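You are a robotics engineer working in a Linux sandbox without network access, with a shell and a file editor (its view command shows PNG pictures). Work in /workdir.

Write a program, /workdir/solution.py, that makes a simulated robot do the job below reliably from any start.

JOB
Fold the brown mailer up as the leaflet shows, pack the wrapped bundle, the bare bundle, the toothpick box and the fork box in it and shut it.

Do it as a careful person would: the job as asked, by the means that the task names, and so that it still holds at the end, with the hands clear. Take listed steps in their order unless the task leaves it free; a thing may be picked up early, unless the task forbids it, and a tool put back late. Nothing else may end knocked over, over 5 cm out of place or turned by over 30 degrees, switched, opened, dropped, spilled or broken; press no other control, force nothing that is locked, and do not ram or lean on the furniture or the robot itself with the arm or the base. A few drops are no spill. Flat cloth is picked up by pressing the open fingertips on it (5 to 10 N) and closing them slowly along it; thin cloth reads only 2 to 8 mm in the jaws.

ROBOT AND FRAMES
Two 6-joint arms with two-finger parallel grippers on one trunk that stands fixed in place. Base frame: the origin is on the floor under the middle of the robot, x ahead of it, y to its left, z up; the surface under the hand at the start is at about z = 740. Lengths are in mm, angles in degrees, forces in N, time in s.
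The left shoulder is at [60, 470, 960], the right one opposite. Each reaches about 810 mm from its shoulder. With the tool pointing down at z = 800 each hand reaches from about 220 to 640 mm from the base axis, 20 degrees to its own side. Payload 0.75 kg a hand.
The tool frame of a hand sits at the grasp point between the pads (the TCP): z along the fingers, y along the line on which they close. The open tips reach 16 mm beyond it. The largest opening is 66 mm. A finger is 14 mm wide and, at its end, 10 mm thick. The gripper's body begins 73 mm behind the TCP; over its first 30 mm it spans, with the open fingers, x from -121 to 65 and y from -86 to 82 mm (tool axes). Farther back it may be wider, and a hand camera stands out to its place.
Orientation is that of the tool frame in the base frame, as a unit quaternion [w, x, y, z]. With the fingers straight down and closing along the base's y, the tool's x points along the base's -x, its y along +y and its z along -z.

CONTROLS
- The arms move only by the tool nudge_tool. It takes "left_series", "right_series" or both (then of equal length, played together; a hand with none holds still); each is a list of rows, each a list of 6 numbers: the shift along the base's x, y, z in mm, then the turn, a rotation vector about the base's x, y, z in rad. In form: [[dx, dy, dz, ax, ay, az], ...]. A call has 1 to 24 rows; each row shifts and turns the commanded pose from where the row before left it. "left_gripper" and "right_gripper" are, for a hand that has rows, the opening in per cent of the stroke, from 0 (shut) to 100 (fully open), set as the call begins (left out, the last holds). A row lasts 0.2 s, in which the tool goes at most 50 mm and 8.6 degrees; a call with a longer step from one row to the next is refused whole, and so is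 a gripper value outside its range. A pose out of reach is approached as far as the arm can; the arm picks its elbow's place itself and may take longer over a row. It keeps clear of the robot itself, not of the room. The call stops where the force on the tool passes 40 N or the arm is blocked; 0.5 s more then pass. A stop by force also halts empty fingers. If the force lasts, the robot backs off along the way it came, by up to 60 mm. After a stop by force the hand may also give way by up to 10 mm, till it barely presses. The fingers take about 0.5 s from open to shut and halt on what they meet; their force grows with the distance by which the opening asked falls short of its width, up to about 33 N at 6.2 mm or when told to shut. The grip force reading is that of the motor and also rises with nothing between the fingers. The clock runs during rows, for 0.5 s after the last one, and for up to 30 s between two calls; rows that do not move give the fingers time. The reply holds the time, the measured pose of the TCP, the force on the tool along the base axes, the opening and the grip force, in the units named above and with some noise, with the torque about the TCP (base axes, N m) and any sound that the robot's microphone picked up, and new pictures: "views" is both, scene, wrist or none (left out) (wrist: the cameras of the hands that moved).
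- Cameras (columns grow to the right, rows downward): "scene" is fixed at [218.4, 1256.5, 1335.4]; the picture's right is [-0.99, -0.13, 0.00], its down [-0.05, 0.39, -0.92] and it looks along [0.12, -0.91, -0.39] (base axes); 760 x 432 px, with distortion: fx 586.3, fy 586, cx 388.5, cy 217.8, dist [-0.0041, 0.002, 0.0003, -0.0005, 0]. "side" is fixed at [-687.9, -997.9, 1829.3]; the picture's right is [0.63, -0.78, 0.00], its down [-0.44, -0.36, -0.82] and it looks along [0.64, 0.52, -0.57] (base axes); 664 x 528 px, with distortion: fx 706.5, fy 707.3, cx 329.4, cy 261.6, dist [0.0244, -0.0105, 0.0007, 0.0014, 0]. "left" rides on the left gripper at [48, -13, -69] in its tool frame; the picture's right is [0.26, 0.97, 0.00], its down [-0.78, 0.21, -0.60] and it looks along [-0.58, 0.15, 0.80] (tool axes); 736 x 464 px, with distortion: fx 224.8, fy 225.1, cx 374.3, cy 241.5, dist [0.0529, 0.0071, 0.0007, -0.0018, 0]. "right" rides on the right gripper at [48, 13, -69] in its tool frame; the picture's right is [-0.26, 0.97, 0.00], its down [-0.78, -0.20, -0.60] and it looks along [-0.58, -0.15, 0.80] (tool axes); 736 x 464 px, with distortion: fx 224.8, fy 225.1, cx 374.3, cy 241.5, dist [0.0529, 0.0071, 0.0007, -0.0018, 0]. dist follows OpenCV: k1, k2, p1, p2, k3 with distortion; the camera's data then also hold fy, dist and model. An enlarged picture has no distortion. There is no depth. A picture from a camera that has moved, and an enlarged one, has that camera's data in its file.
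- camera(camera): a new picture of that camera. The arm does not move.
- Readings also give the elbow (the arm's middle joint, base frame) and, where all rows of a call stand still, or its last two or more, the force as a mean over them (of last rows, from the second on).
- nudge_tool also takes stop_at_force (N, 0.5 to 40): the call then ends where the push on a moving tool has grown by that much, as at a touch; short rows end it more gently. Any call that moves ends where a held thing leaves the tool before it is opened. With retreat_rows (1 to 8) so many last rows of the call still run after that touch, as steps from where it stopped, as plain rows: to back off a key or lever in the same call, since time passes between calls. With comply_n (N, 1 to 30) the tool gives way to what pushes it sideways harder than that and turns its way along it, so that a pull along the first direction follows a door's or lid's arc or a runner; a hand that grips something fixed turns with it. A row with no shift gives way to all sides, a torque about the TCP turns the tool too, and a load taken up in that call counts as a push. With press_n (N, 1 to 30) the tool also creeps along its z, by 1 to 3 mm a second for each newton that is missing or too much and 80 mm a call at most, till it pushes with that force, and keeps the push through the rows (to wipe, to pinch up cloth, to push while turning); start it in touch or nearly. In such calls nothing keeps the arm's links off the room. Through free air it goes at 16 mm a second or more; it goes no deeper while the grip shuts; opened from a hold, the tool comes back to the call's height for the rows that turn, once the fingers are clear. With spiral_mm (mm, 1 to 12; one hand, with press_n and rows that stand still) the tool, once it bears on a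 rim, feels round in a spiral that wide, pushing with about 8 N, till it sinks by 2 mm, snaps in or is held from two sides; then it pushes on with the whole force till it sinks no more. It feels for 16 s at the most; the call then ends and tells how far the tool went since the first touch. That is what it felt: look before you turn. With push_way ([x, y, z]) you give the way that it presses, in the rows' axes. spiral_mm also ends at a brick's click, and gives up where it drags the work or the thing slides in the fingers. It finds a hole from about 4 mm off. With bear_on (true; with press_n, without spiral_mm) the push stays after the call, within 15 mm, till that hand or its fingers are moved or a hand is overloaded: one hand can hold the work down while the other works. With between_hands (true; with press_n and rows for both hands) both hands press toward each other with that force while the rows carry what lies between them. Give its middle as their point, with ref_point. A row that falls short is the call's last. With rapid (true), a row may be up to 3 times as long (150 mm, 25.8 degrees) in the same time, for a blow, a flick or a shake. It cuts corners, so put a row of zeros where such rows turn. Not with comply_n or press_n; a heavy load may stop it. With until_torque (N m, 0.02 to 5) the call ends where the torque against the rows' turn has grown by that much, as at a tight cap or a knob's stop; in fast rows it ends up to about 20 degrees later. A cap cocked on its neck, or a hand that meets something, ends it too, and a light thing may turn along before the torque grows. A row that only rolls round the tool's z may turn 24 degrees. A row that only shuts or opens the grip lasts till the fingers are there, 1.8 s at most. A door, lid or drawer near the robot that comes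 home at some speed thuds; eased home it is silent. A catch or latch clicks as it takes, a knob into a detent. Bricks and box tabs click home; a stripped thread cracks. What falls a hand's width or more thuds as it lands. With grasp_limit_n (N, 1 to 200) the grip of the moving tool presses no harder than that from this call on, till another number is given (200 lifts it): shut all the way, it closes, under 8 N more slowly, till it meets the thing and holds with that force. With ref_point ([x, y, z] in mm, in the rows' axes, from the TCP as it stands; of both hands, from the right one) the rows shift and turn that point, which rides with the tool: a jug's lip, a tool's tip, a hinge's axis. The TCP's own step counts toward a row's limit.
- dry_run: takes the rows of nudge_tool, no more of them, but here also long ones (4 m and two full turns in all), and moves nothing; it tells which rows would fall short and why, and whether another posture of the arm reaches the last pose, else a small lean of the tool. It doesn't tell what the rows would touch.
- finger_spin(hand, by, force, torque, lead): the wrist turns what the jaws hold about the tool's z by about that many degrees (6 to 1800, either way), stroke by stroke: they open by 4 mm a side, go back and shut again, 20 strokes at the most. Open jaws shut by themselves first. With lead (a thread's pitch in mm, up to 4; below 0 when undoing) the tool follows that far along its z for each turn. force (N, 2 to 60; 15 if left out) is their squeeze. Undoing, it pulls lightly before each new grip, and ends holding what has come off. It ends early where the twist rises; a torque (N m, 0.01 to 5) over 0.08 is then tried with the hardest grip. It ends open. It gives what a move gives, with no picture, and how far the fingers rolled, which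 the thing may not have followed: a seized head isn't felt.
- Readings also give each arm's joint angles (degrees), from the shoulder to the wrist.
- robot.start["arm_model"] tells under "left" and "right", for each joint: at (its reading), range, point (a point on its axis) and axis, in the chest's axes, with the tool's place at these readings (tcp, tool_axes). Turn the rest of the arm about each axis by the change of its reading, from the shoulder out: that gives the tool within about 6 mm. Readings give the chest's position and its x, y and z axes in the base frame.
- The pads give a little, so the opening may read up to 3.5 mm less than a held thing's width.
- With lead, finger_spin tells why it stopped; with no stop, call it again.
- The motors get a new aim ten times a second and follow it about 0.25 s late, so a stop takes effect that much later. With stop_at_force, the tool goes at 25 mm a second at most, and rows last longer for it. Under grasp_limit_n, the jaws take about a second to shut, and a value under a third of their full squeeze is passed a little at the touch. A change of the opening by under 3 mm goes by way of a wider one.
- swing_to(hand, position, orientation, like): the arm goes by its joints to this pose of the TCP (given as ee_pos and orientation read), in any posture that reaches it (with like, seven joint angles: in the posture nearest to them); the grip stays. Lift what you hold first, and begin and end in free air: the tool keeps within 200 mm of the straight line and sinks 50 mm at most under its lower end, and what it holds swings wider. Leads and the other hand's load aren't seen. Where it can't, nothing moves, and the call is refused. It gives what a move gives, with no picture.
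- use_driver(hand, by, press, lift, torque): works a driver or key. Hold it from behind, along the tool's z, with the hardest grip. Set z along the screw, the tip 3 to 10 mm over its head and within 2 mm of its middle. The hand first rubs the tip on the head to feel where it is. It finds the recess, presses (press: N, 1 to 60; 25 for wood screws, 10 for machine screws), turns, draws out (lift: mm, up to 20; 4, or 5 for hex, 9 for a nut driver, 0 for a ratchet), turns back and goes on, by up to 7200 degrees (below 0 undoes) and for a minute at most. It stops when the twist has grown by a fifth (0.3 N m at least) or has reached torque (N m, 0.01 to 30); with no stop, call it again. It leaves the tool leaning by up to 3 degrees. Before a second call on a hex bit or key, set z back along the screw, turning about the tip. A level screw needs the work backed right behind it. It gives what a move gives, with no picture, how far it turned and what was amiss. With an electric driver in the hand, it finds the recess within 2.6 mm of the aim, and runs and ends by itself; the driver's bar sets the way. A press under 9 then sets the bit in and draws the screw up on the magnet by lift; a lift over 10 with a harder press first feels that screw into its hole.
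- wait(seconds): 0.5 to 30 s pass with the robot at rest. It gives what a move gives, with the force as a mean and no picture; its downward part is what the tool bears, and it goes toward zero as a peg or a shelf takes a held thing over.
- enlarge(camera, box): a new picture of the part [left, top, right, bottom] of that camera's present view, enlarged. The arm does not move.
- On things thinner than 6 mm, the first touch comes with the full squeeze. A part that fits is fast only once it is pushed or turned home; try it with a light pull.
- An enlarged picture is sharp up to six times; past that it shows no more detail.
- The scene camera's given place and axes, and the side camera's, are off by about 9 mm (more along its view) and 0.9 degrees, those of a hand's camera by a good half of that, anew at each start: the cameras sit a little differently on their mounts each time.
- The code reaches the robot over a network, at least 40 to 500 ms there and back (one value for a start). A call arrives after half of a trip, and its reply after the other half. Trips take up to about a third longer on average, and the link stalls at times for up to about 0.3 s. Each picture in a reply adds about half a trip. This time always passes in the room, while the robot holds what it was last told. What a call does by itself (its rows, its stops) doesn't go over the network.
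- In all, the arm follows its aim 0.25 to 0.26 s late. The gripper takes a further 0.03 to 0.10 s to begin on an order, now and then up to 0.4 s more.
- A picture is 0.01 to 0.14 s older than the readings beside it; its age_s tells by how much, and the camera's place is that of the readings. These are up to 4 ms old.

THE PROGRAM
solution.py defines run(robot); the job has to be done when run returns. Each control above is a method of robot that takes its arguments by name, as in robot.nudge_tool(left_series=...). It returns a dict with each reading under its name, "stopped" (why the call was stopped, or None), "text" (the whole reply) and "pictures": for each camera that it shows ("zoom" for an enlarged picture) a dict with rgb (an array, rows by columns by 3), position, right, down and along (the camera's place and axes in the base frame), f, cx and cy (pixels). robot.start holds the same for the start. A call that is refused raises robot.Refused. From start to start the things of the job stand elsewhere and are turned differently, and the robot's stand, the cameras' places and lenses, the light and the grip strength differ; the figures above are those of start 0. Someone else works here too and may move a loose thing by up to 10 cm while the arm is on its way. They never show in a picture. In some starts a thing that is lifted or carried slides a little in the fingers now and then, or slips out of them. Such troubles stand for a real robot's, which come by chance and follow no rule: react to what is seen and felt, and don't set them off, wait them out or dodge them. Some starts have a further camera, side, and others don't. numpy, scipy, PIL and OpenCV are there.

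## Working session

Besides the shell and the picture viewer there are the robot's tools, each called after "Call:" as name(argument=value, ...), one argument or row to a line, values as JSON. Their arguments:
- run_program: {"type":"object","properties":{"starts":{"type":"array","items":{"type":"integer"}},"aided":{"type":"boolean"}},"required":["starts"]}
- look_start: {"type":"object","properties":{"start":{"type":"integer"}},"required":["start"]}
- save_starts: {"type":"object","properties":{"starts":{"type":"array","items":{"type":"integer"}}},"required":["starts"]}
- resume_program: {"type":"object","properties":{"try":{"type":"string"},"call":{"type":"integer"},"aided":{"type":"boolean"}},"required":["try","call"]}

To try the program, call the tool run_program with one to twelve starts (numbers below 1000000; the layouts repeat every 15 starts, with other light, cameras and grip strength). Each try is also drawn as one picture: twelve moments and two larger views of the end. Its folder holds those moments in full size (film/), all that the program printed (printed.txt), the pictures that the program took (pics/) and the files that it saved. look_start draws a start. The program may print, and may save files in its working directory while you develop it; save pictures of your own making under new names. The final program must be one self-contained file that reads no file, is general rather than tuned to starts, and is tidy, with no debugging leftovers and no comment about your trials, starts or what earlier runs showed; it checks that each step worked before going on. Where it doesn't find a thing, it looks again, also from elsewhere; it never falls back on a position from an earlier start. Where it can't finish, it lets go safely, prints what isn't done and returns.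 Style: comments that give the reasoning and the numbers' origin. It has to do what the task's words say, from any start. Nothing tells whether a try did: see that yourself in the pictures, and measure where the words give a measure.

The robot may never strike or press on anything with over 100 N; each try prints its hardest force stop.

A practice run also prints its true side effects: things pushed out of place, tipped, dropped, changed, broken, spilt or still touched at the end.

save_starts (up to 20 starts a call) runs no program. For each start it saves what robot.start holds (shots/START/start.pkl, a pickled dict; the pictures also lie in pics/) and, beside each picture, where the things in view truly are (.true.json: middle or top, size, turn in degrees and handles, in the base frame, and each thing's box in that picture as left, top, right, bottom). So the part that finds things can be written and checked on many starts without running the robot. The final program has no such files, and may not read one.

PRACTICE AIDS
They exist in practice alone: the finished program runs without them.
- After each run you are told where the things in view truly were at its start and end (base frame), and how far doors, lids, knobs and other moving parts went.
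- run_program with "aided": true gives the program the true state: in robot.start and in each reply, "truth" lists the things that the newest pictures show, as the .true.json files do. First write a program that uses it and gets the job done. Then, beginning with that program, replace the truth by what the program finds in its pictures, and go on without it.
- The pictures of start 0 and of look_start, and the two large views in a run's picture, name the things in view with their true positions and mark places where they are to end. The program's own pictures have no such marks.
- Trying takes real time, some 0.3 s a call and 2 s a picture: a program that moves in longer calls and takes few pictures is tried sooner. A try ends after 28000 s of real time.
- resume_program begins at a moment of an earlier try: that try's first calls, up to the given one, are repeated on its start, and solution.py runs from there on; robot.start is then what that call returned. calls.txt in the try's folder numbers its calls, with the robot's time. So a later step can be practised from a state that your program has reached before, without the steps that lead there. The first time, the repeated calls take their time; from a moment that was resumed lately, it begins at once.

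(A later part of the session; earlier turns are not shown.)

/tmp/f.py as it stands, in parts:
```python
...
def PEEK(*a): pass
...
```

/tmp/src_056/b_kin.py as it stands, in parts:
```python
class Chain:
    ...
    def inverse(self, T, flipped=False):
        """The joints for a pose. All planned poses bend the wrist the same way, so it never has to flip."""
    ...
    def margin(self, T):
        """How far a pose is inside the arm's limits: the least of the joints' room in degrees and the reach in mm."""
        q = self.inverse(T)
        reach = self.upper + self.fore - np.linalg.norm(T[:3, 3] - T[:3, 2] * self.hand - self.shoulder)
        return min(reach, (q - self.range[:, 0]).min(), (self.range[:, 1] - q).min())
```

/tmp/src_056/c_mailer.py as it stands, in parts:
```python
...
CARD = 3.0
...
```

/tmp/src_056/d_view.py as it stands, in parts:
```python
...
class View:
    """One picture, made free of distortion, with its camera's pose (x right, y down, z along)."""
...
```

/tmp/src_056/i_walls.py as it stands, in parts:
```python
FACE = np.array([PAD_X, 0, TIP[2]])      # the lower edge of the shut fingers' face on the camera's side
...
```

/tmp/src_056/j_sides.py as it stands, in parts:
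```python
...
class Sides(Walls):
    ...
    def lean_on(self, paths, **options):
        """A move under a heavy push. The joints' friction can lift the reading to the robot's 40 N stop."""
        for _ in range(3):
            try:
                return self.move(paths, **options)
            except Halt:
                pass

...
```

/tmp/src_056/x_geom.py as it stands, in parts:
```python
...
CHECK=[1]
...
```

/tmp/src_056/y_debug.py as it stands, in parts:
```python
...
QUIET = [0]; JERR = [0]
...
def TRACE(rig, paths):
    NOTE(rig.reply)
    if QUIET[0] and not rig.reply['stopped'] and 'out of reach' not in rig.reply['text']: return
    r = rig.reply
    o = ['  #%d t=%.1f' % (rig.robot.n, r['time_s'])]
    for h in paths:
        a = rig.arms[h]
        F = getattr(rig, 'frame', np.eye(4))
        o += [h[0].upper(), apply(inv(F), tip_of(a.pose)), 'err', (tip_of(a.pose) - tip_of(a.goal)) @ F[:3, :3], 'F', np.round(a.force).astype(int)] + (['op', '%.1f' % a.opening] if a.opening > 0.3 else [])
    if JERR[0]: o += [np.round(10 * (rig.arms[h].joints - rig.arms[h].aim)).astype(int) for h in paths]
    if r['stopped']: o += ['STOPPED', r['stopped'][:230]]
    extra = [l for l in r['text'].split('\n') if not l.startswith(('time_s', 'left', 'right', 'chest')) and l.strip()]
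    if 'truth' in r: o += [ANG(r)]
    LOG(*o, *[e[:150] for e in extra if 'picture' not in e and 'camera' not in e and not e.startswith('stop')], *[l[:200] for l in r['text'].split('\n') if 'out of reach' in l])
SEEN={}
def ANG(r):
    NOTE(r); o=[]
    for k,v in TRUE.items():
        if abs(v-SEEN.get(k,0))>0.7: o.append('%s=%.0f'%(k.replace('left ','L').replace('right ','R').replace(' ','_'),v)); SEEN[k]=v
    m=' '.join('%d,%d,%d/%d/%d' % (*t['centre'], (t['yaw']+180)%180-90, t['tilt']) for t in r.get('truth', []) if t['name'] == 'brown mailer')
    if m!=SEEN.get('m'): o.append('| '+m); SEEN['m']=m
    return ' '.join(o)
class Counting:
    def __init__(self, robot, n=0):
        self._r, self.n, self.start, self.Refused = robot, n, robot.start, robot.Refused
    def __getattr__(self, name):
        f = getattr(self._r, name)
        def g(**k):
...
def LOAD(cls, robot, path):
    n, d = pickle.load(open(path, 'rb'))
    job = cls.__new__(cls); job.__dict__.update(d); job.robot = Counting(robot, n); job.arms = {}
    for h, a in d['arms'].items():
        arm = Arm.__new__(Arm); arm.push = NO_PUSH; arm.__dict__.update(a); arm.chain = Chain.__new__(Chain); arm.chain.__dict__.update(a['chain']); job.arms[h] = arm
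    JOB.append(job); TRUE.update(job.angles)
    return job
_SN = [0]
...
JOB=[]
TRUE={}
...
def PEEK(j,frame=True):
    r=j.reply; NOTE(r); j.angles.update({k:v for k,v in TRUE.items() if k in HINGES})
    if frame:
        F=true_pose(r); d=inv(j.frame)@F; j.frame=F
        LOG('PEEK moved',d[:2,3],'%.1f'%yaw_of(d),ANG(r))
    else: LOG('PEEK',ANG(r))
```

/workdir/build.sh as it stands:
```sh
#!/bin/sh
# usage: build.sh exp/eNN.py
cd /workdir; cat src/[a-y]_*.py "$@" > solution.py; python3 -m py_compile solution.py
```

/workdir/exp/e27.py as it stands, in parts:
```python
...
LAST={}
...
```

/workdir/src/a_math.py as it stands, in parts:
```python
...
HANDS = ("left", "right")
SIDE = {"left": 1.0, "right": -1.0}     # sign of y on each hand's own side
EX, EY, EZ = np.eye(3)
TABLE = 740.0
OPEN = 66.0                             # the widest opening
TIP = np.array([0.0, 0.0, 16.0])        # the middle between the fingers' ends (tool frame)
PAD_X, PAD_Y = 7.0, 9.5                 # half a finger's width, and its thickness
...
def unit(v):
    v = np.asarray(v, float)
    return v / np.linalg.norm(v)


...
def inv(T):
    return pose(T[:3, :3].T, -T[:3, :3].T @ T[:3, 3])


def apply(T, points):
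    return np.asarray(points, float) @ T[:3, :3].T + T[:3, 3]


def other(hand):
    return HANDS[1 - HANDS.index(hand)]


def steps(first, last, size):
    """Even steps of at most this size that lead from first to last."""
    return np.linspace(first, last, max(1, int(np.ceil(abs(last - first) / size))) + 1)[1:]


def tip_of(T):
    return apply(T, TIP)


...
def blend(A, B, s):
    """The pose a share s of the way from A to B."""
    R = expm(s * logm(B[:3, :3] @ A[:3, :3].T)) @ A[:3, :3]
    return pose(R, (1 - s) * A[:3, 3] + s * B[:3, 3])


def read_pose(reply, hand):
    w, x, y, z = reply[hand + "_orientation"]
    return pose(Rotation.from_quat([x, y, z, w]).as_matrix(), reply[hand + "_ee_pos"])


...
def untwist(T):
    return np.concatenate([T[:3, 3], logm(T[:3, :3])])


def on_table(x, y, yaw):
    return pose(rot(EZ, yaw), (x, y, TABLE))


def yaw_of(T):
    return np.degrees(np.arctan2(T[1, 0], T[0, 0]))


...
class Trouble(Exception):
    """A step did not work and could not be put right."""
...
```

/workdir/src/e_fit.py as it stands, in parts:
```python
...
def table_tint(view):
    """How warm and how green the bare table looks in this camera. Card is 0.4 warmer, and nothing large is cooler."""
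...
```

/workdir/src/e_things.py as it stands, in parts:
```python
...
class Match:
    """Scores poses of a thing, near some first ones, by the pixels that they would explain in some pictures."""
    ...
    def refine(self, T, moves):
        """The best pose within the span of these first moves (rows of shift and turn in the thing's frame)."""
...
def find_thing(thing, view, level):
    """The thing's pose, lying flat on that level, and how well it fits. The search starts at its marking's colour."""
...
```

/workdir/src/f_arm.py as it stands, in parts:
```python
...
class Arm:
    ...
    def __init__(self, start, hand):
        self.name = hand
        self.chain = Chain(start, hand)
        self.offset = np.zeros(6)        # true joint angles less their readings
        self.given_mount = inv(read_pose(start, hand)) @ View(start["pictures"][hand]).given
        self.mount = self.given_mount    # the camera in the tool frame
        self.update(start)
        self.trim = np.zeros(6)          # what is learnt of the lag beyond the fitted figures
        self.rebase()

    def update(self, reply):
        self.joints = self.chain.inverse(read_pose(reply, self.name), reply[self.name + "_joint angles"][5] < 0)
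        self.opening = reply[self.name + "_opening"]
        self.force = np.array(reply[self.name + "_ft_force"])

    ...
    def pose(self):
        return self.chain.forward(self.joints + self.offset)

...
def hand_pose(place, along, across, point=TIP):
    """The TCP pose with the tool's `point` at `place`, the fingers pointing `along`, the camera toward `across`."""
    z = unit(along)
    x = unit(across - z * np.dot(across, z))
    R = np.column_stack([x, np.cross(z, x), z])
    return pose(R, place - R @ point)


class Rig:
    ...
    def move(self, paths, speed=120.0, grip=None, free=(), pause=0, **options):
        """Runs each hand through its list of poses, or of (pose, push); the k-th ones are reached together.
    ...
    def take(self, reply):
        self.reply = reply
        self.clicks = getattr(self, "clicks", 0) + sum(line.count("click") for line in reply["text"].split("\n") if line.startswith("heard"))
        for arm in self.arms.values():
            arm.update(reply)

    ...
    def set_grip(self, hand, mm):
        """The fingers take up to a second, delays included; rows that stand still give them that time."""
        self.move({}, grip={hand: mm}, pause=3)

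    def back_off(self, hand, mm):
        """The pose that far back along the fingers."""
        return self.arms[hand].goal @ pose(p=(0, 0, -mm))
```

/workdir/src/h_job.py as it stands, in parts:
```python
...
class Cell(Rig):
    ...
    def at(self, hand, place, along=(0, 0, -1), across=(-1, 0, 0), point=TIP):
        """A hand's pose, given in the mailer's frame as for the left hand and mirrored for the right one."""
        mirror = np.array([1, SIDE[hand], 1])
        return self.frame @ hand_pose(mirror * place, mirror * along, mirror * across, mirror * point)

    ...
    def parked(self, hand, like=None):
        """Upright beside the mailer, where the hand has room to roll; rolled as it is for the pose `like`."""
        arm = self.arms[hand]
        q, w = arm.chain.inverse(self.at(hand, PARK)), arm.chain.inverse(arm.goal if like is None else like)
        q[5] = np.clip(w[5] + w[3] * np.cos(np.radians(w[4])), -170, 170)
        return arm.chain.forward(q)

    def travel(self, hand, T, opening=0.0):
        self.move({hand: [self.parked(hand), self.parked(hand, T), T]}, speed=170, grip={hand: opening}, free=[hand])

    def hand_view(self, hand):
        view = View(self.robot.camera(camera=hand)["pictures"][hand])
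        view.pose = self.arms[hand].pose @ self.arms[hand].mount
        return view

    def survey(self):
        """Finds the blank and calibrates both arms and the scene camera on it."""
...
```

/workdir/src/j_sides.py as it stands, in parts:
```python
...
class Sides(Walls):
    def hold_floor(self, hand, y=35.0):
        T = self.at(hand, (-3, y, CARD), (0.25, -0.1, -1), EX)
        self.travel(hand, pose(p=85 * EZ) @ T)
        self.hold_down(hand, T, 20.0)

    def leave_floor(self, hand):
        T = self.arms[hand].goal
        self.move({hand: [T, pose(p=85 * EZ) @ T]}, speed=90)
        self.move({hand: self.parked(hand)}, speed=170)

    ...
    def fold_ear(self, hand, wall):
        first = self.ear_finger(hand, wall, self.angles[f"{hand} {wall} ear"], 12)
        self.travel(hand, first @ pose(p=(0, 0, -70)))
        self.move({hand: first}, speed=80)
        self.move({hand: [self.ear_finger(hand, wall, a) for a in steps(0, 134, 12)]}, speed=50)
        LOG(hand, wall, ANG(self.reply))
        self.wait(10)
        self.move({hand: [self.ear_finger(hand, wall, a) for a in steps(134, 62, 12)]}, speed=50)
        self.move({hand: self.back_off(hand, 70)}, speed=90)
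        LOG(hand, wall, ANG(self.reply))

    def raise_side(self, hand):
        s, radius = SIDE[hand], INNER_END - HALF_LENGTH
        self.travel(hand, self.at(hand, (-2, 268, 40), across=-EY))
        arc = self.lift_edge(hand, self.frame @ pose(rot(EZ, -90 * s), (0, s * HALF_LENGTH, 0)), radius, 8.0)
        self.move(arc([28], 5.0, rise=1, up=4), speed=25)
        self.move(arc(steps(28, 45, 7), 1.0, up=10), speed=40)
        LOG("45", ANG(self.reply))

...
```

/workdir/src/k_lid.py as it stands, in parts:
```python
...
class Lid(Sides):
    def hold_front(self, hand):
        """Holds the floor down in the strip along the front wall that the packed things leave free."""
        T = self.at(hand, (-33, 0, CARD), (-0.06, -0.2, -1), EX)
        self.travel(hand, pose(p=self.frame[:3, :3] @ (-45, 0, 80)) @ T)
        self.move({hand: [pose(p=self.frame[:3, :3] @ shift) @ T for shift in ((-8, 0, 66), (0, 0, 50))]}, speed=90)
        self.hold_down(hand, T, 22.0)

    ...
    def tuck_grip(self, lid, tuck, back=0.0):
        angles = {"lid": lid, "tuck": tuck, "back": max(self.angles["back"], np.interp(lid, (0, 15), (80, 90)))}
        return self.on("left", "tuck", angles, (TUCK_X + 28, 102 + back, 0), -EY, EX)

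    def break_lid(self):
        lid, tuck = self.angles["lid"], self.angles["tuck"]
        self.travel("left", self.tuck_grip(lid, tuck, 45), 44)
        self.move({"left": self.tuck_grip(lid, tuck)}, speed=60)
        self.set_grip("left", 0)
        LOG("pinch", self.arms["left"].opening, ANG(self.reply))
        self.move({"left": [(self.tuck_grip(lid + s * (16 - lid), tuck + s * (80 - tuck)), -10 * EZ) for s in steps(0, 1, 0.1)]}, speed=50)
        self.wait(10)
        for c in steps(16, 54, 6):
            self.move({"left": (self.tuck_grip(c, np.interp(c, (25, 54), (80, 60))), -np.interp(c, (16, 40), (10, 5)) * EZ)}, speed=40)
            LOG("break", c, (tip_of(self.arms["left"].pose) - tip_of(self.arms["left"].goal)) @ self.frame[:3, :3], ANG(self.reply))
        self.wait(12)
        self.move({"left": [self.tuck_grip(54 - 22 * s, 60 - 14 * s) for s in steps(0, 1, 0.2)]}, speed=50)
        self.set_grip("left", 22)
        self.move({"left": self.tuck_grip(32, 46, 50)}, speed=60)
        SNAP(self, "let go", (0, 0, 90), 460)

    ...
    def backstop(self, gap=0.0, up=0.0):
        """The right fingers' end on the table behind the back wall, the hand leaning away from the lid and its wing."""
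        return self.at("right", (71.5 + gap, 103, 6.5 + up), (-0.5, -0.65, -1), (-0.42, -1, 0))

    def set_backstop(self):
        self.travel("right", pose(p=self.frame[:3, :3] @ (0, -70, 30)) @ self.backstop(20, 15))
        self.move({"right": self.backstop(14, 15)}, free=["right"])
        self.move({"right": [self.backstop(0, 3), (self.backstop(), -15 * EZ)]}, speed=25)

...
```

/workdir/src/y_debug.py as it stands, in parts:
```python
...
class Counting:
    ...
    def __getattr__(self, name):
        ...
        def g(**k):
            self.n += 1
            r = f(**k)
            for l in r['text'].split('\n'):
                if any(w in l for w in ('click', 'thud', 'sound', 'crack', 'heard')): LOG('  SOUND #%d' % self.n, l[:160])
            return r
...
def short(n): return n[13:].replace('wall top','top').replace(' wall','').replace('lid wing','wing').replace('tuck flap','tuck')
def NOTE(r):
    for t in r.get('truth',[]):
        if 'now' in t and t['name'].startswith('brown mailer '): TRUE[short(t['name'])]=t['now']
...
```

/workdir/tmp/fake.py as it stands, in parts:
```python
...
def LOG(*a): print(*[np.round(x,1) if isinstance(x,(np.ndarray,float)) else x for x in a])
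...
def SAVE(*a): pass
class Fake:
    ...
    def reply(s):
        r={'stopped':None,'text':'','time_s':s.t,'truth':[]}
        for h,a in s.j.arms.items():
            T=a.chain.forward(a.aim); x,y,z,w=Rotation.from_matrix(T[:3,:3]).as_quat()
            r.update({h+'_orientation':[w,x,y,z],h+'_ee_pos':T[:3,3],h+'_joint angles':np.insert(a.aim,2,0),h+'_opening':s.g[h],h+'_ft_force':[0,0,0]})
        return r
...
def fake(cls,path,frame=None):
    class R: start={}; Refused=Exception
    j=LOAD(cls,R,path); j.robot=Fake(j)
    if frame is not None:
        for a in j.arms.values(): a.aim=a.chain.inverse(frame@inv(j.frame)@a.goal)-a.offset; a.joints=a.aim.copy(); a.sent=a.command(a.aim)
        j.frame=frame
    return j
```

```bash
cd /workdir; cat > src/l_pack.py <<'E'


# ---------------------------------------------------------------------------
# Packing
# ---------------------------------------------------------------------------
# For each thing: where its middle ends (X, Y), the level it lies on, and how far the hand leans back to keep
# its rail off the upright lid. The bundles lie side by side and the boxes across them, clear of tuck and wings.
PLACES = ((33, 0, CARD, 30), (-2, 0, CARD, 13), (15, 58, CARD + 20, 22), (15, -45, CARD + 20, 22))
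CARRY = 80.0                             # the height of a carried thing's middle; the walls end at 60


class Packer(Lid):
    def seek(self, thing):
        """Looks down on the table, first on the thing's own side and then from other places."""
        for x, y in ((390, 370), (310, 300), (470, 440), (330, 520)):
            for hand in (thing.hand, other(thing.hand)):
                self.move({hand: hand_pose((x, SIDE[hand] * y, TABLE + 235), -EZ, -EX)}, speed=170, grip={hand: OPEN}, free=[hand])
                T, quality = find_thing(thing, self.hand_view(hand), TABLE)
                LOG("seek", thing.name, hand, quality, THING_ERR(self, thing, T))
                if quality > 0.45:
                    return T
        raise Trouble(f"the {thing.name} is nowhere to be seen")

    def grasp(self, thing, T):
        """The hand across the thing's middle, its camera toward the robot. Far out it leans back to reach."""
        way = T[:3, 0] * np.sign(T[0, 0])
        lean = np.radians(np.interp(T[0, 3], (400, 600), (0, 18)))
        return hand_pose(T[:3, 3] - (7 - PAD_X * np.sin(lean)) * EZ, np.tan(lean) * way - EZ, -way), way

    def pick(self, hand, thing, T):
        """Comes down on the thing in two steps, with a look at each. Returns its pose in the tool frame."""
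        step = 0
        for _ in range(6):
            G, way = self.grasp(thing, T)
            back, up = ((min(60, T[0, 3] - 290), 105), (0, 38))[step]
            self.move({hand: pose(p=up * EZ - back * way) @ G}, grip={hand: thing.size[1] + 22}, free=[hand], pause=1)
            seen, quality = find_thing(thing, self.hand_view(hand), TABLE)
            LOG(" look", step, quality, THING_ERR(self, thing, seen))
            if quality < 0.55:
                return None
            moved, T = np.linalg.norm(seen[:3, 3] - T[:3, 3]), seen
            step = step + 1 if moved < (30, 8)[step] else 0
            if step == 2:
                break
        else:
            return None
        G = self.grasp(thing, T)[0]
        self.move({hand: [pose(p=22 * EZ) @ G, G]}, speed=50)
        self.set_grip(hand, 0)
        held = inv(self.arms[hand].pose) @ T
        if abs(self.arms[hand].opening - thing.size[1] + 1.5) > 3.5:
            self.set_grip(hand, thing.size[1] + 22)
            return None
        return held

    def in_jaws(self, hand, thing, held):
        """The thing's pose in the tool frame, measured anew: it may have slid."""
        view, tool = self.hand_view(hand), self.arms[hand].pose
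        match = Match(thing, [view], [tool @ held], 18)
        T = match.refine(tool @ held, IN_JAWS)
        LOG(" in jaws", match.quality(T), (inv(tool) @ T)[:3, 3], np.degrees(untwist(inv(tool @ held) @ T)[4]), THING_ERR(self, thing, T))
        return inv(tool) @ T if match.quality(T) > 0.55 else held

    def carrying(self, hand, held, x, y, z, lean):
        """The hand's pose that puts the thing along the mailer's Y with its middle there, camera outward."""
        level = pose(self.at(hand, (0, 0, 0), (np.tan(np.radians(lean)), 0, -1), EY)[:3, :3], apply(self.frame, (x, y, z)))
        return level @ pose(np.diag(np.sign(np.diag(held)[:3]))) @ inv(held)

    def put(self, hand, thing, held, place):
        x, y, level, lean = place
        s, c = np.sin(np.radians(lean)), np.cos(np.radians(lean))
        width, height = thing.size[1:] / 2
        up = pose(p=(CARRY - height) * EZ) @ self.arms[hand].goal
        self.move({hand: up}, speed=80)
        outward = max(0, 275 - abs(apply(inv(self.frame), tip_of(up))[1])) * SIDE[hand] * self.frame[:3, 1]
        self.move({hand: [pose(p=outward) @ up, self.carrying(hand, held, -15, SIDE[hand] * 275, CARRY, 12),
                          self.carrying(hand, held, -15, y, CARRY, 12)]}, speed=130, free=[hand])
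        held = self.in_jaws(hand, thing, held)
        # The thing comes down on its near edge and tips flat from there when the jaws open.
        low = (x - width + width * c - height * s, y, level + width * s + height * c + 2)
        self.move({hand: [self.carrying(hand, held, -15, y, CARRY, 12),
                          self.carrying(hand, held, low[0] - 6, y, low[2] + 8, lean - 3), self.carrying(hand, held, *low, lean)]}, speed=60)
        LOG(" low", THING_ERR(self, thing, self.arms[hand].goal @ held))
        self.set_grip(hand, thing.size[1] + 6)
        self.move({hand: self.back_off(hand, 25)}, speed=40)
        self.move({hand: self.at(hand, (-25, 45 + SIDE[hand] * y, 115), (0.2, 0, -1), EY)})
        T, quality = find_thing(thing, self.hand_view(hand), TABLE + level)
        LOG(" placed", quality, None if T is None else (inv(self.frame) @ T)[:3, 3], THING_ERR(self, thing, T))

    def pack(self, thing, place):
        for attempt in range(4):
            T = self.seek(thing)
            hand = "left" if T[1, 3] > self.frame[1, 3] else "right"
            try:
                held = self.pick(hand, thing, T)
                if held is None:
                    self.move({hand: pose(p=60 * EZ) @ self.arms[hand].goal})
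                    continue
                self.put(hand, thing, held, place)
                self.move({hand: self.parked(hand)}, speed=170)
                return
            except Halt as halt:
                LOG("HALT", halt, apply(inv(self.frame), tip_of(self.arms[hand].pose)), THING_ERR(self, thing, None))
                self.move({hand: pose(p=40 * EZ) @ self.arms[hand].goal}, grip={hand: thing.size[1] + 10})
                self.move({hand: self.parked(hand)}, speed=170)
                LOG("  then", THING_ERR(self, thing, None))
        raise Trouble(f"the {thing.name} is not packed")
E
python3 - <<'E'
p='/workdir/src/h_job.py'; s=open(p).read()
s=s.replace('''        view.pose = self.arms[hand].pose @ self.arms[hand].mount
''','''        view.pose, view.tint = self.arms[hand].pose @ self.arms[hand].mount, self.arms[hand].tint
''').replace('''        view = View(self.robot.camera(camera=hand)["pictures"][hand])
''','''        self.take(self.robot.camera(camera=hand))
        view = View(self.reply["pictures"][hand])
''')
open(p,'w').write(s)
p='/workdir/src/f_arm.py'; s=open(p).read()
s=s.replace('''        self.given_mount = inv(read_pose(start, hand)) @ View(start["pictures"][hand]).given
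''','''        view = View(start["pictures"][hand])
        self.tint = table_tint(view)
        self.given_mount = inv(read_pose(start, hand)) @ view.given
''')
open(p,'w').write(s)
p='/workdir/src/y_debug.py'; s=open(p).read()
s=s.replace('''def NOTE(r):
''','''LAST={}
def THING_ERR(j,thing,T):
    NOTE(j.reply); t=LAST.get(thing.name)
    if t is None: return ''
    if T is None: return 'true %s yaw %d tilt %d'%(np.round(apply(inv(j.frame),t['centre'])).astype(int),t['yaw'],t['tilt'])
    return 'off %s %.0f t%d'%(np.round((T[:3,3]-t['centre'])@j.frame[:3,:3]).astype(int),(yaw_of(T)-t['yaw']-(90 if t['size'][1]>t['size'][0] else 0)+90)%180-90,t['tilt'])
def NOTE(r):
    for t in r.get('truth',[]):
        if t['name'] in [k.name for k in THINGS]+['brown mailer']:
            o=LAST.get(t['name']); c=np.array(t['centre']); LAST[t['name']]=t
            if o and np.linalg.norm(c-o['centre'])>12 and c[2]<752 and o['centre'][2]<752 and t['name']!='brown mailer': LOG('  MOVED',t['name'],'t=%.0f'%r['time_s'],np.array(o['centre']),o['yaw'],'->',c,t['yaw'],t['tilt'],'hands',np.array(r['left_ee_pos']),np.array(r['right_ee_pos']))
''')
s=s.replace('''            r = f(**k)
''','''            r = f(**k); NOTE(r)
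''')
open(p,'w').write(s)
p='/workdir/src/j_sides.py'; s=open(p).read()
s=s.replace('''    def leave_floor(self, hand):''','''    def slide_mailer(self, target, level=CARD):
        """Drags the mailer with both hands: the fingers grip card (0.5) better than card grips the table (0.35)."""
        start = self.frame
        grips = {hand: self.at(hand, (-3, 100, level), (0.2, -0.15, -1), EX) for hand in HANDS}
        self.travel({hand: pose(p=max(85 - level, 40) * EZ) @ T for hand, T in grips.items()})
        self.move({hand: pose(p=20 * EZ) @ T for hand, T in grips.items()}, free=HANDS)
        self.move({hand: [T, (T, -12 * EZ)] for hand, T in grips.items()}, speed=30)
        ends = {hand: target @ inv(start) @ T for hand, T in grips.items()}
        pushes = {hand: 4 * unit(tip_of(ends[hand]) - tip_of(grips[hand])) - 12 * EZ for hand in HANDS}
        self.move({hand: [(blend(start, target, s) @ inv(start) @ grips[hand], pushes[hand]) for s in steps(0, 1, 0.2)] + [(ends[hand], -12 * EZ)]
                   for hand in HANDS}, speed=25)
        self.frame = target
        self.move({hand: [T, pose(p=max(85 - level, 40) * EZ) @ T] for hand, T in ends.items()}, speed=60)
        self.move({hand: self.parked(hand) for hand in HANDS}, speed=170)

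    def leave_floor(self, hand):''')
s=s.replace('self.travel(hand, pose(p=85 * EZ) @ T)','self.travel({hand: pose(p=85 * EZ) @ T})').replace('self.travel(hand, first @ pose(p=(0, 0, -70)))','self.travel({hand: first @ pose(p=(0, 0, -70))})').replace('self.travel(hand, self.at(hand, (-2, 268, 40), across=-EY))','self.travel({hand: self.at(hand, (-2, 268, 40), across=-EY)})')
open(p,'w').write(s)
p='/workdir/src/h_job.py'; s=open(p).read()
s=s.replace('''    def travel(self, hand, T, opening=0.0):
        self.move({hand: [self.parked(hand), self.parked(hand, T), T]}, speed=170, grip={hand: opening}, free=[hand])
''','''    def travel(self, goals, opening=0.0):
        self.move({hand: [self.parked(hand), self.parked(hand, T), T] for hand, T in goals.items()}, speed=170,
                  grip=dict.fromkeys(goals, opening), free=goals)
''')
open(p,'w').write(s)
p='/workdir/src/k_lid.py'; s=open(p).read()
s=s.replace('self.travel(hand, pose(p=self.frame[:3, :3] @ (-45, 0, 80)) @ T)','self.travel({hand: pose(p=self.frame[:3, :3] @ (-45, 0, 80)) @ T})').replace('self.travel("left", self.tuck_grip(lid, tuck, 45), 44)','self.travel({"left": self.tuck_grip(lid, tuck, 45)}, 44)').replace('self.travel("right", pose(p=self.frame[:3, :3] @ (0, -70, 30)) @ self.backstop(20, 15))','self.travel({"right": pose(p=self.frame[:3, :3] @ (0, -70, 30)) @ self.backstop(20, 15)})')
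open(p,'w').write(s)
E
grep -n "travel(" src/*.py | cut -c1-110
cat > tmp/t_reach.py <<'E'
exec(open('/workdir/tmp/fake.py').read())
j=fake(Packer,'/workdir/runs/056_start4/ck_Eleft.pkl')
L=[(378,29,-9),(376,35,0),(400,6,-5),(370,8,-14),(379,57,-9),(380,41,0),(370,-15,11),(409,1,0),(362,15,8),(370,33,-10),(389,60,-13),(375,37,2),(355,32,-15),(372,-4,-5),(355,4,-6),(410,60,15),(410,-20,-15),(350,60,-15),(350,60,15),(350,-20,15)]
for l in L:
    j.frame=on_table(*l); o=[]
    for h in HANDS:
        for z in (3,88):
            T=j.at(h,(-3,100,z),(0.2,-0.15,-1),EX); o.append('%3.0f'%j.arms[h].chain.margin(T))
        o.append(np.round(j.arms[h].chain.inverse(T)).astype(int))
    print(l,*o)
E
python3 tmp/t_reach.py
```

```text
src/h_job.py:33:    def travel(self, goals, opening=0.0):
src/j_sides.py:10:        self.travel({hand: pose(p=85 * EZ) @ T})
src/j_sides.py:17:        self.travel({hand: pose(p=max(85 - level, 40) * EZ) @ T for hand, T in grips.items()
src/j_sides.py:44:        self.travel({hand: first @ pose(p=(0, 0, -70))})
src/j_sides.py:55:        self.travel({hand: self.at(hand, (-2, 268, 40), across=-EY)})
src/k_lid.py:10:        self.travel({hand: pose(p=self.frame[:3, :3] @ (-45, 0, 80)) @ T})
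src/k_lid.py:26:        self.travel({"left": self.tuck_grip(lid, tuck, 45)}, 44)
src/k_lid.py:68:        self.travel({"right": pose(p=self.frame[:3, :3] @ (0, -70, 30)) @ self.backstop(20, 15
(378, 29, -9)  33  33 [  46   24  101    0   41 -142]  31  41 [  56   29   92   -9   47 -109]
(376, 35, 0)  37  47 [  48   22  105   -4   40 -128]  30  40 [  54   30   90   -6   46 -122]
(400, 6, -5)  32  39 [  47   28   93   -2   44 -136]  32  42 [  51   28   93   -6   45 -119]
(370, 8, -14)  28  28 [  47   27   96    1   43 -147]  34  45 [  57   25   99  -11   45 -101]
(379, 57, -9)  29  29 [  43   21  106    1   39 -146]  28  37 [  58   33   85   -9   50 -107]
(380, 41, 0)  38  46 [  47   21  105   -4   39 -129]  29  38 [  54   32   88   -6   47 -122]
(370, -15, 11)  34  44 [  57   26   97  -10   45 -105]  32  32 [  47   25   99    0   42 -143]
(409, 1, 0)  31  41 [  48   29   92   -4   45 -129]  31  41 [  48   29   92   -4   45 -129]
(362, 15, 8)  37  48 [  54   22  105   -9   41 -111]  33  41 [  52   28   95   -2   44 -134]
(370, 33, -10)  32  32 [  46   23  103    0   40 -143]  31  41 [  57   29   93  -10   47 -106]
(389, 60, -13)  20  21 [  41   23  103    3   40 -154]  27  36 [  58   34   83  -10   52 -103]
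(375, 37, 2)  38  49 [  49   21  106   -5   39 -125]  30  39 [  54   31   89   -5   46 -124]
(355, 32, -15)  25  26 [  46   23  103    2   40 -149]  33  43 [ 61  27  95 -12  47 -96]
(372, -4, -5)  33  43 [  51   27   96   -3   43 -132]  35  46 [  53   24  100   -7   42 -116]
(355, 4, -6)  35  43 [  51   24  101   -3   41 -132]  36  46 [  56   24  101   -9   42 -112]
(410, 60, 15)  38  49 [  47   21  106   -9   40 -111]  21  29 [  49   41   71    1   54 -146]
(410, -20, -15)  25  26 [  46   35   81    2   50 -149]  34  44 [  51   26   98  -10   44 -107]
(350, 60, -15)  21  23 [  44   19  109    3   38 -152]  30  39 [ 63  31  89 -12  50 -94]
(350, 60, 15)  42  55 [  54   15  116  -12   38 -101]  27  36 [  54   34   84   -1   48 -139]
(350, -20, 15)  34  45 [ 60  25  99 -12  45 -96]  27  28 [  48   24  102    1   41 -147]
```

```bash
cd /workdir; cat > exp/e28.py <<'E'


def go(robot):
    j=Packer(Counting(robot)); JOB.append(j); QUIET[0]=1; CHECK[0]=0; NOTE(robot.start)
    j.survey(); y=j.frame[1,3]
    j.slide_mailer(on_table(383,y+np.clip(30-y,-10,10),0)); j.hand_view('left'); PEEK(j)
    for thing,place in zip(THINGS,PLACES):
        j.pack(thing,place)
    j.hand_view('left'); j.hand_view('right')
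    LOG('END',*[THING_ERR(j,t,None) for t in THINGS],'real %.0f'%(time.time()-_T0))
E
./build.sh exp/e28.py
```

```text
(no output)
```

Call:
run_program(
  starts=[21,37],
  aided=true,
)

```text
start 21: the program crashed; ended at 3 s after 2 calls; force stops 0; side effects: none; picture: runs/065_start21/film.png
truly, at the start (base frame, mm): brown mailer middle [370.0, -15.0, 741.0], turned -79.0 degrees; wrapped bundle middle [432.0, 308.0, 750.0], turned -77.0 degrees; brown mailer inside top [374.0, -14.0, 743.0], turned -79.0 degrees; bare bundle middle [471.0, -326.0, 750.0], turned -90.0 degrees; toothpick box middle [322.0, 421.0, 750.0], turned 29.0 degrees; fork box middle [468.0, -399.0, 750.0], turned -18.0 degrees; brown mailer left outer wall middle [337.0, 148.0, 741.0], turned to 0.0 degrees (shut 90.0, open 0.0); brown mailer left wall top middle [331.0, 179.0, 741.0], turned to 0.0 degrees (shut 90.0, open 0.0); brown mailer left front ear middle [258.0, 124.0, 741.0], turned to -0.0 degrees (shut 90.0, open 0.0); brown mailer left inner wall middle [325.0, 210.0, 741.0], turned to 0.0 degrees (shut 90.0, open 0.0); brown mailer left back ear middle [420.0, 157.0, 741.0], turned to 0.0 degrees (shut 90.0, open 0.0); brown mailer right outer wall middle [403.0, -178.0, 741.0], turned to 0.0 degrees (shut 90.0, open 0.0); brown mailer right wall top middle [409.0, -209.0, 741.0], turned to 0.0 degrees (shut 90.0, open 0.0); brown mailer right front ear middle [321.0, -187.0, 741.0], turned to -0.0 degrees (shut 90.0, open 0.0); brown mailer right inner wall middle [416.0, -240.0, 741.0], turned to 0.0 degrees (shut 90.0, open 0.0); brown mailer right back ear middle [483.0, -154.0, 741.0], turned to 0.0 degrees (shut 90.0, open 0.0)
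truly, at the end (base frame, mm): brown mailer middle [370.0, -15.0, 741.0], turned -79.0 degrees; wrapped bundle middle [432.0, 308.0, 750.0], turned -77.0 degrees; brown mailer inside top [374.0, -14.0, 743.0], turned -79.0 degrees; bare bundle middle [471.0, -326.0, 750.0], turned -90.0 degrees; toothpick box middle [322.0, 421.0, 750.0], turned 29.0 degrees; fork box middle [468.0, -399.0, 750.0], turned -18.0 degrees; brown mailer right front ear middle [321.0, -187.0, 741.0], turned to -0.0 degrees (shut 90.0, open 0.0); brown mailer left outer wall middle [337.0, 148.0, 741.0], turned to 0.0 degrees (shut 90.0, open 0.0); brown mailer left front ear middle [258.0, 124.0, 741.0], turned to -0.0 degrees (shut 90.0, open 0.0); brown mailer left wall top middle [331.0, 179.0, 741.0], turned to 0.0 degrees (shut 90.0, open 0.0); brown mailer right outer wall middle [403.0, -178.0, 741.0], turned to 0.0 degrees (shut 90.0, open 0.0); brown mailer right wall top middle [409.0, -209.0, 741.0], turned to 0.0 degrees (shut 90.0, open 0.0); brown mailer right inner wall middle [416.0, -240.0, 741.0], turned to 0.0 degrees (shut 90.0, open 0.0); brown mailer left inner wall middle [325.0, 210.0, 741.0], turned to 0.0 degrees (shut 90.0, open 0.0); brown mailer left back ear middle [420.0, 157.0, 741.0], turned to 0.0 degrees (shut 90.0, open 0.0); brown mailer right back ear middle [483.0, -154.0, 741.0], turned to 0.0 degrees (shut 90.0, open 0.0)
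truly, parts that move: brown mailer left outer wall turns from 90 (shut) to 0 (open) degrees: 0 at the start, 0 to 0 on the way, 0 at the end; brown mailer left wall top turns from 90 (shut) to 0 (open) degrees: 0 at the start, 0 to 0 on the way, 0 at the end; brown mailer left front ear turns from 90 (shut) to 0 (open) degrees: -0 at the start, -0 to -0 on the way, -0 at the end; brown mailer left inner wall turns from 90 (shut) to 0 (open) degrees: 0 at the start, 0 to 0 on the way, 0 at the end; brown mailer left back ear turns from 90 (shut) to 0 (open) degrees: 0 at the start, 0 to 0 on the way, 0 at the end; brown mailer right outer wall turns from 90 (shut) to 0 (open) degrees: 0 at the start, 0 to 0 on the way, 0 at the end; brown mailer right wall top turns from 90 (shut) to 0 (open) degrees: 0 at the start, 0 to 0 on the way, 0 at the end; brown mailer right front ear turns from 90 (shut) to 0 (open) degrees: -0 at the start, -0 to -0 on the way, -0 at the end
Traceback (most recent call last):
  File "solution.py", line 1504, in run
    try: go(robot)
         ~~^^^^^^^
  File "solution.py", line 1542, in go
    j.survey(); y=j.frame[1,3]
    ~~~~~~~~^^
  File "solution.py", line 918, in survey
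    view = self.hand_view(hand)
  File "solution.py", line 902, in hand_view
    self.take(self.robot.camera(camera=hand))
    ~~~~~~~~~^^^^^^^^^^^^^^^^^^^^^^^^^^^^^^^^
  File "solution.py", line 807, in take
    arm.update(reply)
    ~~~~~~~~~~^^^^^^^
  File "solution.py", line 695, in update
    self.joints = self.chain.inverse(read_pose(reply, self.name), reply[self.name + "_joint angles"][5] < 0)
                                     ~~~~~~~~~^^^^^^^^^^^^^^^^^^
  File "solution.py", line 73, in read_pose
    w, x, y, z = reply[hand + "_orientation"]
                 ~~~~~^^^^^^^^^^^^^^^^^^^^^^^
KeyError: 'left_orientation'

start 37: the program crashed; ended at 4 s after 2 calls; force stops 0; side effects: none; picture: runs/065_start37/film.png
truly, at the start (base frame, mm): brown mailer middle [409.0, 1.0, 741.0], turned -89.0 degrees; wrapped bundle middle [488.0, 278.0, 750.0], turned -105.0 degrees; brown mailer inside top [413.0, 1.0, 743.0], turned -89.0 degrees; bare bundle middle [414.0, -311.0, 750.0], turned -84.0 degrees; toothpick box middle [399.0, 433.0, 750.0], turned -28.0 degrees; fork box middle [406.0, -387.0, 750.0], turned 22.0 degrees; brown mailer left front ear middle [325.0, 158.0, 741.0], turned to -0.0 degrees (shut 90.0, open 0.0); brown mailer front wall middle [325.0, 0.0, 741.0], turned to -0.0 degrees (shut 90.0, open 0.0); brown mailer right front ear middle [328.0, -158.0, 741.0], turned to -0.0 degrees (shut 90.0, open 0.0); brown mailer left outer wall middle [408.0, 167.0, 741.0], turned to 0.0 degrees (shut 90.0, open 0.0); brown mailer left wall top middle [407.0, 198.0, 741.0], turned to 0.0 degrees (shut 90.0, open 0.0); brown mailer right outer wall middle [411.0, -165.0, 741.0], turned to 0.0 degrees (shut 90.0,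 open 0.0); brown mailer right wall top middle [411.0, -197.0, 741.0], turned to 0.0 degrees (shut 90.0, open 0.0); brown mailer left inner wall middle [407.0, 230.0, 741.0], turned to 0.0 degrees (shut 90.0, open 0.0); brown mailer right inner wall middle [411.0, -229.0, 741.0], turned to 0.0 degrees (shut 90.0, open 0.0); brown mailer left back ear middle [490.0, 160.0, 741.0], turned to 0.0 degrees (shut 90.0, open 0.0)
truly, at the end (base frame, mm): brown mailer middle [409.0, 1.0, 741.0], turned -89.0 degrees; wrapped bundle middle [488.0, 278.0, 750.0], turned -105.0 degrees; brown mailer inside top [413.0, 1.0, 743.0], turned -89.0 degrees; bare bundle middle [414.0, -311.0, 750.0], turned -84.0 degrees; toothpick box middle [399.0, 433.0, 750.0], turned -28.0 degrees; fork box middle [406.0, -387.0, 750.0], turned 22.0 degrees; brown mailer left outer wall middle [408.0, 167.0, 741.0], turned to 0.0 degrees (shut 90.0, open 0.0); brown mailer left wall top middle [407.0, 198.0, 741.0], turned to 0.0 degrees (shut 90.0, open 0.0); brown mailer right front ear middle [328.0, -158.0, 741.0], turned to -0.0 degrees (shut 90.0, open 0.0); brown mailer left inner wall middle [407.0, 230.0, 741.0], turned to 0.0 degrees (shut 90.0, open 0.0); brown mailer right outer wall middle [411.0, -165.0, 741.0], turned to 0.0 degrees (shut 90.0, open 0.0); brown mailer left front ear middle [325.0, 158.0, 741.0], turned to -0.0 degrees (shut 90.0, open 0.0); brown mailer right wall top middle [411.0, -197.0, 741.0], turned to 0.0 degrees (shut 90.0, open 0.0); brown mailer right inner wall middle [411.0, -229.0, 741.0], turned to 0.0 degrees (shut 90.0, open 0.0); brown mailer left back ear middle [490.0, 160.0, 741.0], turned to 0.0 degrees (shut 90.0, open 0.0); brown mailer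 right back ear middle [493.0, -157.0, 741.0], turned to 0.0 degrees (shut 90.0, open 0.0)
truly, parts that move: brown mailer left front ear turns from 90 (shut) to 0 (open) degrees: -0 at the start, -0 to -0 on the way, -0 at the end; brown mailer front wall turns from 90 (shut) to 0 (open) degrees: -0 at the start, -0 to -0 on the way, -0 at the end; brown mailer right front ear turns from 90 (shut) to 0 (open) degrees: -0 at the start, -0 to -0 on the way, -0 at the end; brown mailer left outer wall turns from 90 (shut) to 0 (open) degrees: 0 at the start, 0 to 0 on the way, 0 at the end; brown mailer left wall top turns from 90 (shut) to 0 (open) degrees: 0 at the start, 0 to 0 on the way, 0 at the end; brown mailer right outer wall turns from 90 (shut) to 0 (open) degrees: 0 at the start, 0 to 0 on the way, 0 at the end; brown mailer right wall top turns from 90 (shut) to 0 (open) degrees: 0 at the start, 0 to 0 on the way, 0 at the end; brown mailer left inner wall turns from 90 (shut) to 0 (open) degrees: 0 at the start, 0 to 0 on the way, 0 at the end
Traceback (most recent call last):
  File "solution.py", line 1504, in run
    try: go(robot)
         ~~^^^^^^^
  File "solution.py", line 1542, in go
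    j.survey(); y=j.frame[1,3]
    ~~~~~~~~^^
  File "solution.py", line 918, in survey
    view = self.hand_view(hand)
  File "solution.py", line 902, in hand_view
    self.take(self.robot.camera(camera=hand))
    ~~~~~~~~~^^^^^^^^^^^^^^^^^^^^^^^^^^^^^^^^
  File "solution.py", line 807, in take
    arm.update(reply)
    ~~~~~~~~~~^^^^^^^
  File "solution.py", line 695, in update
    self.joints = self.chain.inverse(read_pose(reply, self.name), reply[self.name + "_joint angles"][5] < 0)
                                     ~~~~~~~~~^^^^^^^^^^^^^^^^^^
  File "solution.py", line 73, in read_pose
    w, x, y, z = reply[hand + "_orientation"]
                 ~~~~~^^^^^^^^^^^^^^^^^^^^^^^
KeyError: 'left_orientation'
```

```bash
cd /workdir; for d in runs/065_*; do echo $d; cut -c1-250 $d/log.txt; grep -A12 Traceback $d/printed.txt | tail -8; done
```

```text
runs/065_start21
  File "solution.py", line 1504, in run
    try: go(robot)
         ~~^^^^^^^
  File "solution.py", line 1542, in go
    j.survey(); y=j.frame[1,3]
    ~~~~~~~~^^
  File "solution.py", line 918, in survey
    view = self.hand_view(hand)
runs/065_start37
  File "solution.py", line 1504, in run
    try: go(robot)
         ~~^^^^^^^
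  File "solution.py", line 1542, in go
    j.survey(); y=j.frame[1,3]
    ~~~~~~~~^^
  File "solution.py", line 918, in survey
    view = self.hand_view(hand)cut: runs/065_start21/log.txt: No such file or directory
cut: runs/065_start37/log.txt: No such file or directory
```

```bash
cd /workdir; python3 - <<'E'
p='/workdir/src/h_job.py'; s=open(p).read()
s=s.replace('''        self.take(self.robot.camera(camera=hand))
        view = View(self.reply["pictures"][hand])
''','''        view = View(self.robot.camera(camera=hand)["pictures"][hand])
''')
open(p,'w').write(s)
p='/workdir/src/y_debug.py'; s=open(p).read()
s=s.replace("    NOTE(j.reply); t=LAST.get(thing.name)","    t=LAST.get(thing.name)").replace("'hands',np.array(r['left_ee_pos']),np.array(r['right_ee_pos']))","'hands',*[tip_of(a.pose) for j in JOB for a in j.arms.values()])").replace("'t=%.0f'%r['time_s'],np.array(o","'t=%.0f'%r.get('time_s',0),np.array(o")
s=s.replace('''def ANG(r):
    NOTE(r); o=[]''','''def ANG(r):
    o=[]''').replace("    NOTE(rig.reply)\n    if QUIET","    if QUIET").replace("    r=j.reply; NOTE(r); j.angles","    r=j.robot.last; j.angles").replace("            r = f(**k); NOTE(r)\n","            r = f(**k); NOTE(r); self.last = r\n").replace("robot.start, robot.Refused\n","robot.start, robot.Refused\n        self.last = robot.start; NOTE(robot.start)\n")
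s=s.replace("    JOB.append(job); TRUE.update(job.angles)\n","    JOB.append(job); TRUE.update(job.angles); NOTE(robot.start)\n")
open(p,'w').write(s)
E
./build.sh exp/e28.py
```

```text
(no output)
```

Call:
run_program(
  starts=[21],
  aided=true,
)

```text
start 21: the program ran to its end; ended at 41 s after 22 calls; force stops 1, the hardest at 40 N; side effects: sample box is still touched; picture: runs/066_start21/film.png
truly, at the start (base frame, mm): brown mailer middle [370.0, -15.0, 741.0], turned -79.0 degrees; wrapped bundle middle [432.0, 308.0, 750.0], turned -77.0 degrees; brown mailer inside top [374.0, -14.0, 743.0], turned -79.0 degrees; bare bundle middle [471.0, -326.0, 750.0], turned -90.0 degrees; toothpick box middle [322.0, 421.0, 750.0], turned 29.0 degrees; fork box middle [468.0, -399.0, 750.0], turned -18.0 degrees; brown mailer left outer wall middle [337.0, 148.0, 741.0], turned to 0.0 degrees (shut 90.0, open 0.0); brown mailer left wall top middle [331.0, 179.0, 741.0], turned to 0.0 degrees (shut 90.0, open 0.0); brown mailer left front ear middle [258.0, 124.0, 741.0], turned to -0.0 degrees (shut 90.0, open 0.0); brown mailer left inner wall middle [325.0, 210.0, 741.0], turned to 0.0 degrees (shut 90.0, open 0.0); brown mailer left back ear middle [420.0, 157.0, 741.0], turned to 0.0 degrees (shut 90.0, open 0.0); brown mailer right outer wall middle [403.0, -178.0, 741.0], turned to 0.0 degrees (shut 90.0, open 0.0); brown mailer right wall top middle [409.0, -209.0, 741.0], turned to 0.0 degrees (shut 90.0, open 0.0); brown mailer right front ear middle [321.0, -187.0, 741.0], turned to -0.0 degrees (shut 90.0, open 0.0); brown mailer right inner wall middle [416.0, -240.0, 741.0], turned to 0.0 degrees (shut 90.0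, open 0.0); brown mailer right back ear middle [483.0, -154.0, 741.0], turned to 0.0 degrees (shut 90.0, open 0.0)
truly, at the end (base frame, mm): brown mailer middle [372.0, -15.0, 741.0], turned -79.0 degrees; wrapped bundle middle [432.0, 308.0, 750.0], turned -77.0 degrees; brown mailer inside top [375.0, -14.0, 743.0], turned -79.0 degrees; bare bundle middle [471.0, -326.0, 750.0], turned -90.0 degrees; toothpick box middle [322.0, 421.0, 750.0], turned 29.0 degrees; fork box middle [468.0, -399.0, 750.0], turned -18.0 degrees; brown mailer left outer wall middle [340.0, 148.0, 742.0], turned to 0.1 degrees (shut 90.0, open 0.0); brown mailer right outer wall middle [403.0, -178.0, 742.0], turned to 0.4 degrees (shut 90.0, open 0.0); brown mailer left wall top middle [334.0, 179.0, 742.0], turned to -0.0 degrees (shut 90.0, open 0.0); brown mailer left front ear middle [261.0, 125.0, 742.0], turned to 0.0 degrees (shut 90.0, open 0.0); brown mailer right front ear middle [320.0, -186.0, 742.0], turned to 0.1 degrees (shut 90.0, open 0.0); brown mailer right wall top middle [409.0, -209.0, 742.0], turned to -0.0 degrees (shut 90.0, open 0.0); brown mailer left back ear middle [423.0, 156.0, 742.0], turned to 0.1 degrees (shut 90.0, open 0.0); brown mailer right back ear middle [482.0, -155.0, 742.0], turned to 0.1 degrees (shut 90.0, open 0.0); brown mailer left inner wall middle [329.0, 210.0, 742.0], turned to -0.0 degrees (shut 90.0, open 0.0); brown mailer right inner wall middle [414.0, -240.0, 742.0], turned to -0.0 degrees (shut 90.0, open 0.0)
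truly, parts that move: brown mailer left outer wall turns from 90 (shut) to 0 (open) degrees: 0 at the start, 0 to 0.2 on the way, 0.1 at the end; brown mailer left wall top turns from 90 (shut) to 0 (open) degrees: 0 at the start, 0 to 0 on the way, -0 at the end; brown mailer left front ear turns from 90 (shut) to 0 (open) degrees: -0 at the start, -0 to -0 on the way, 0 at the end; brown mailer left inner wall turns from 90 (shut) to 0 (open) degrees: 0 at the start, 0 to 0 on the way, -0 at the end; brown mailer left back ear turns from 90 (shut) to 0 (open) degrees: 0 at the start, 0 to 0.1 on the way, 0.1 at the end; brown mailer right outer wall turns from 90 (shut) to 0 (open) degrees: 0 at the start, 0 to 0.4 on the way, 0.4 at the end; brown mailer right wall top turns from 90 (shut) to 0 (open) degrees: 0 at the start, 0 to 0 on the way, -0 at the end; brown mailer right front ear turns from 90 (shut) to 0 (open) degrees: -0 at the start, -0 to 0.1 on the way, 0.1 at the end
```

```bash
cd /workdir; for d in runs/066_*; do echo $d; cut -c1-250 $d/log.txt; done
```

```text
runs/066_start21
survey 10 [2.2 1.4 1.6 1.6 1.1 1.6 1.9 1.5 1.8 1.5] [374.5 -14.3] 11.61 [-0.4 0.8 -0.6 -1.1 0.5 2.1] [0.1 0.4 -0.4 -0.2 -0.9 -2.9]
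  #21 t=40.6 L [0.8 101.1 2.9] err [-26.7 -5.5 -0.1] F [2 0 2] R [-3.5 -98.1 5.3] err [9.2 -8.9 2.3] F [-4 -3 1] STOPPED stopped in row 5 (right hand): the force on the tool passed its limit at 40 N (the readings are from after the stop); the command
TROUBLE stopped in row 5 (right hand): the force on the tool passed its limit at 40 N (the readings are from after the stop); the commanded pose is now the measured one
SNAP 1 trouble  L [0.0 0.0 0.0] op0.1 R [0.0 0.0 0.0] op0.0
```

```bash
cd /workdir; python3 - <<'E'
p='/workdir/src/j_sides.py'; s=open(p).read()
a=s.index('    def slide_mailer'); b=s.index('    def leave_floor')
s=s[:a]+'''    def slide_mailer(self, target, level=CARD, press=6.0):
        """Drags the mailer with both hands: the fingers grip card (0.5) better than card grips the table (0.35)."""
        start, clear = self.frame, pose(p=max(85 - level, 40) * EZ)
        grips = {hand: self.at(hand, (-3, 100, level), (0.2, -0.15, -1), EX, FACE + (0, 0, 1.5)) for hand in HANDS}
        self.travel({hand: clear @ T for hand, T in grips.items()})
        self.move({hand: pose(p=20 * EZ) @ T for hand, T in grips.items()}, free=HANDS)
        self.move({hand: [T, (T, -press * EZ)] for hand, T in grips.items()}, speed=30)
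        ends = {hand: target @ inv(start) @ T for hand, T in grips.items()}
        pushes = {hand: press * (0.35 * unit(tip_of(ends[hand]) - tip_of(grips[hand])) - EZ) for hand in HANDS}
        for s in steps(0, 1, 0.25):
            self.lean_on({hand: (blend(start, target, s) @ inv(start) @ grips[hand], pushes[hand]) for hand in HANDS}, speed=25)
        self.frame = target
        self.move({hand: [T, clear @ T] for hand, T in ends.items()}, speed=60)
        self.move({hand: self.parked(hand) for hand in HANDS}, speed=170)

'''+s[b:]
s=s.replace('EX, FACE + (0, 0, 1.5)) for hand','EX, TIP + (0, 0, 2.5)) for hand')
open(p,'w').write(s)
E
cat > exp/e29.py <<'E'


def go(robot):
    j=Packer(Counting(robot)); JOB.append(j); QUIET[0]=1; CHECK[0]=0
    j.survey(); y=j.frame[1,3]; SAVE(j,'survey'); QUIET[0]=0
    for tgt,n in (((383,-5,0),6),((360,10,-10),4),((385,-10,5),8),((365,-5,0),6)):
        j.slide_mailer(on_table(*tgt),press=n); j.hand_view('left'); PEEK(j); QUIET[0]=1
E
./build.sh exp/e29.py
```

```text
(no output)
```

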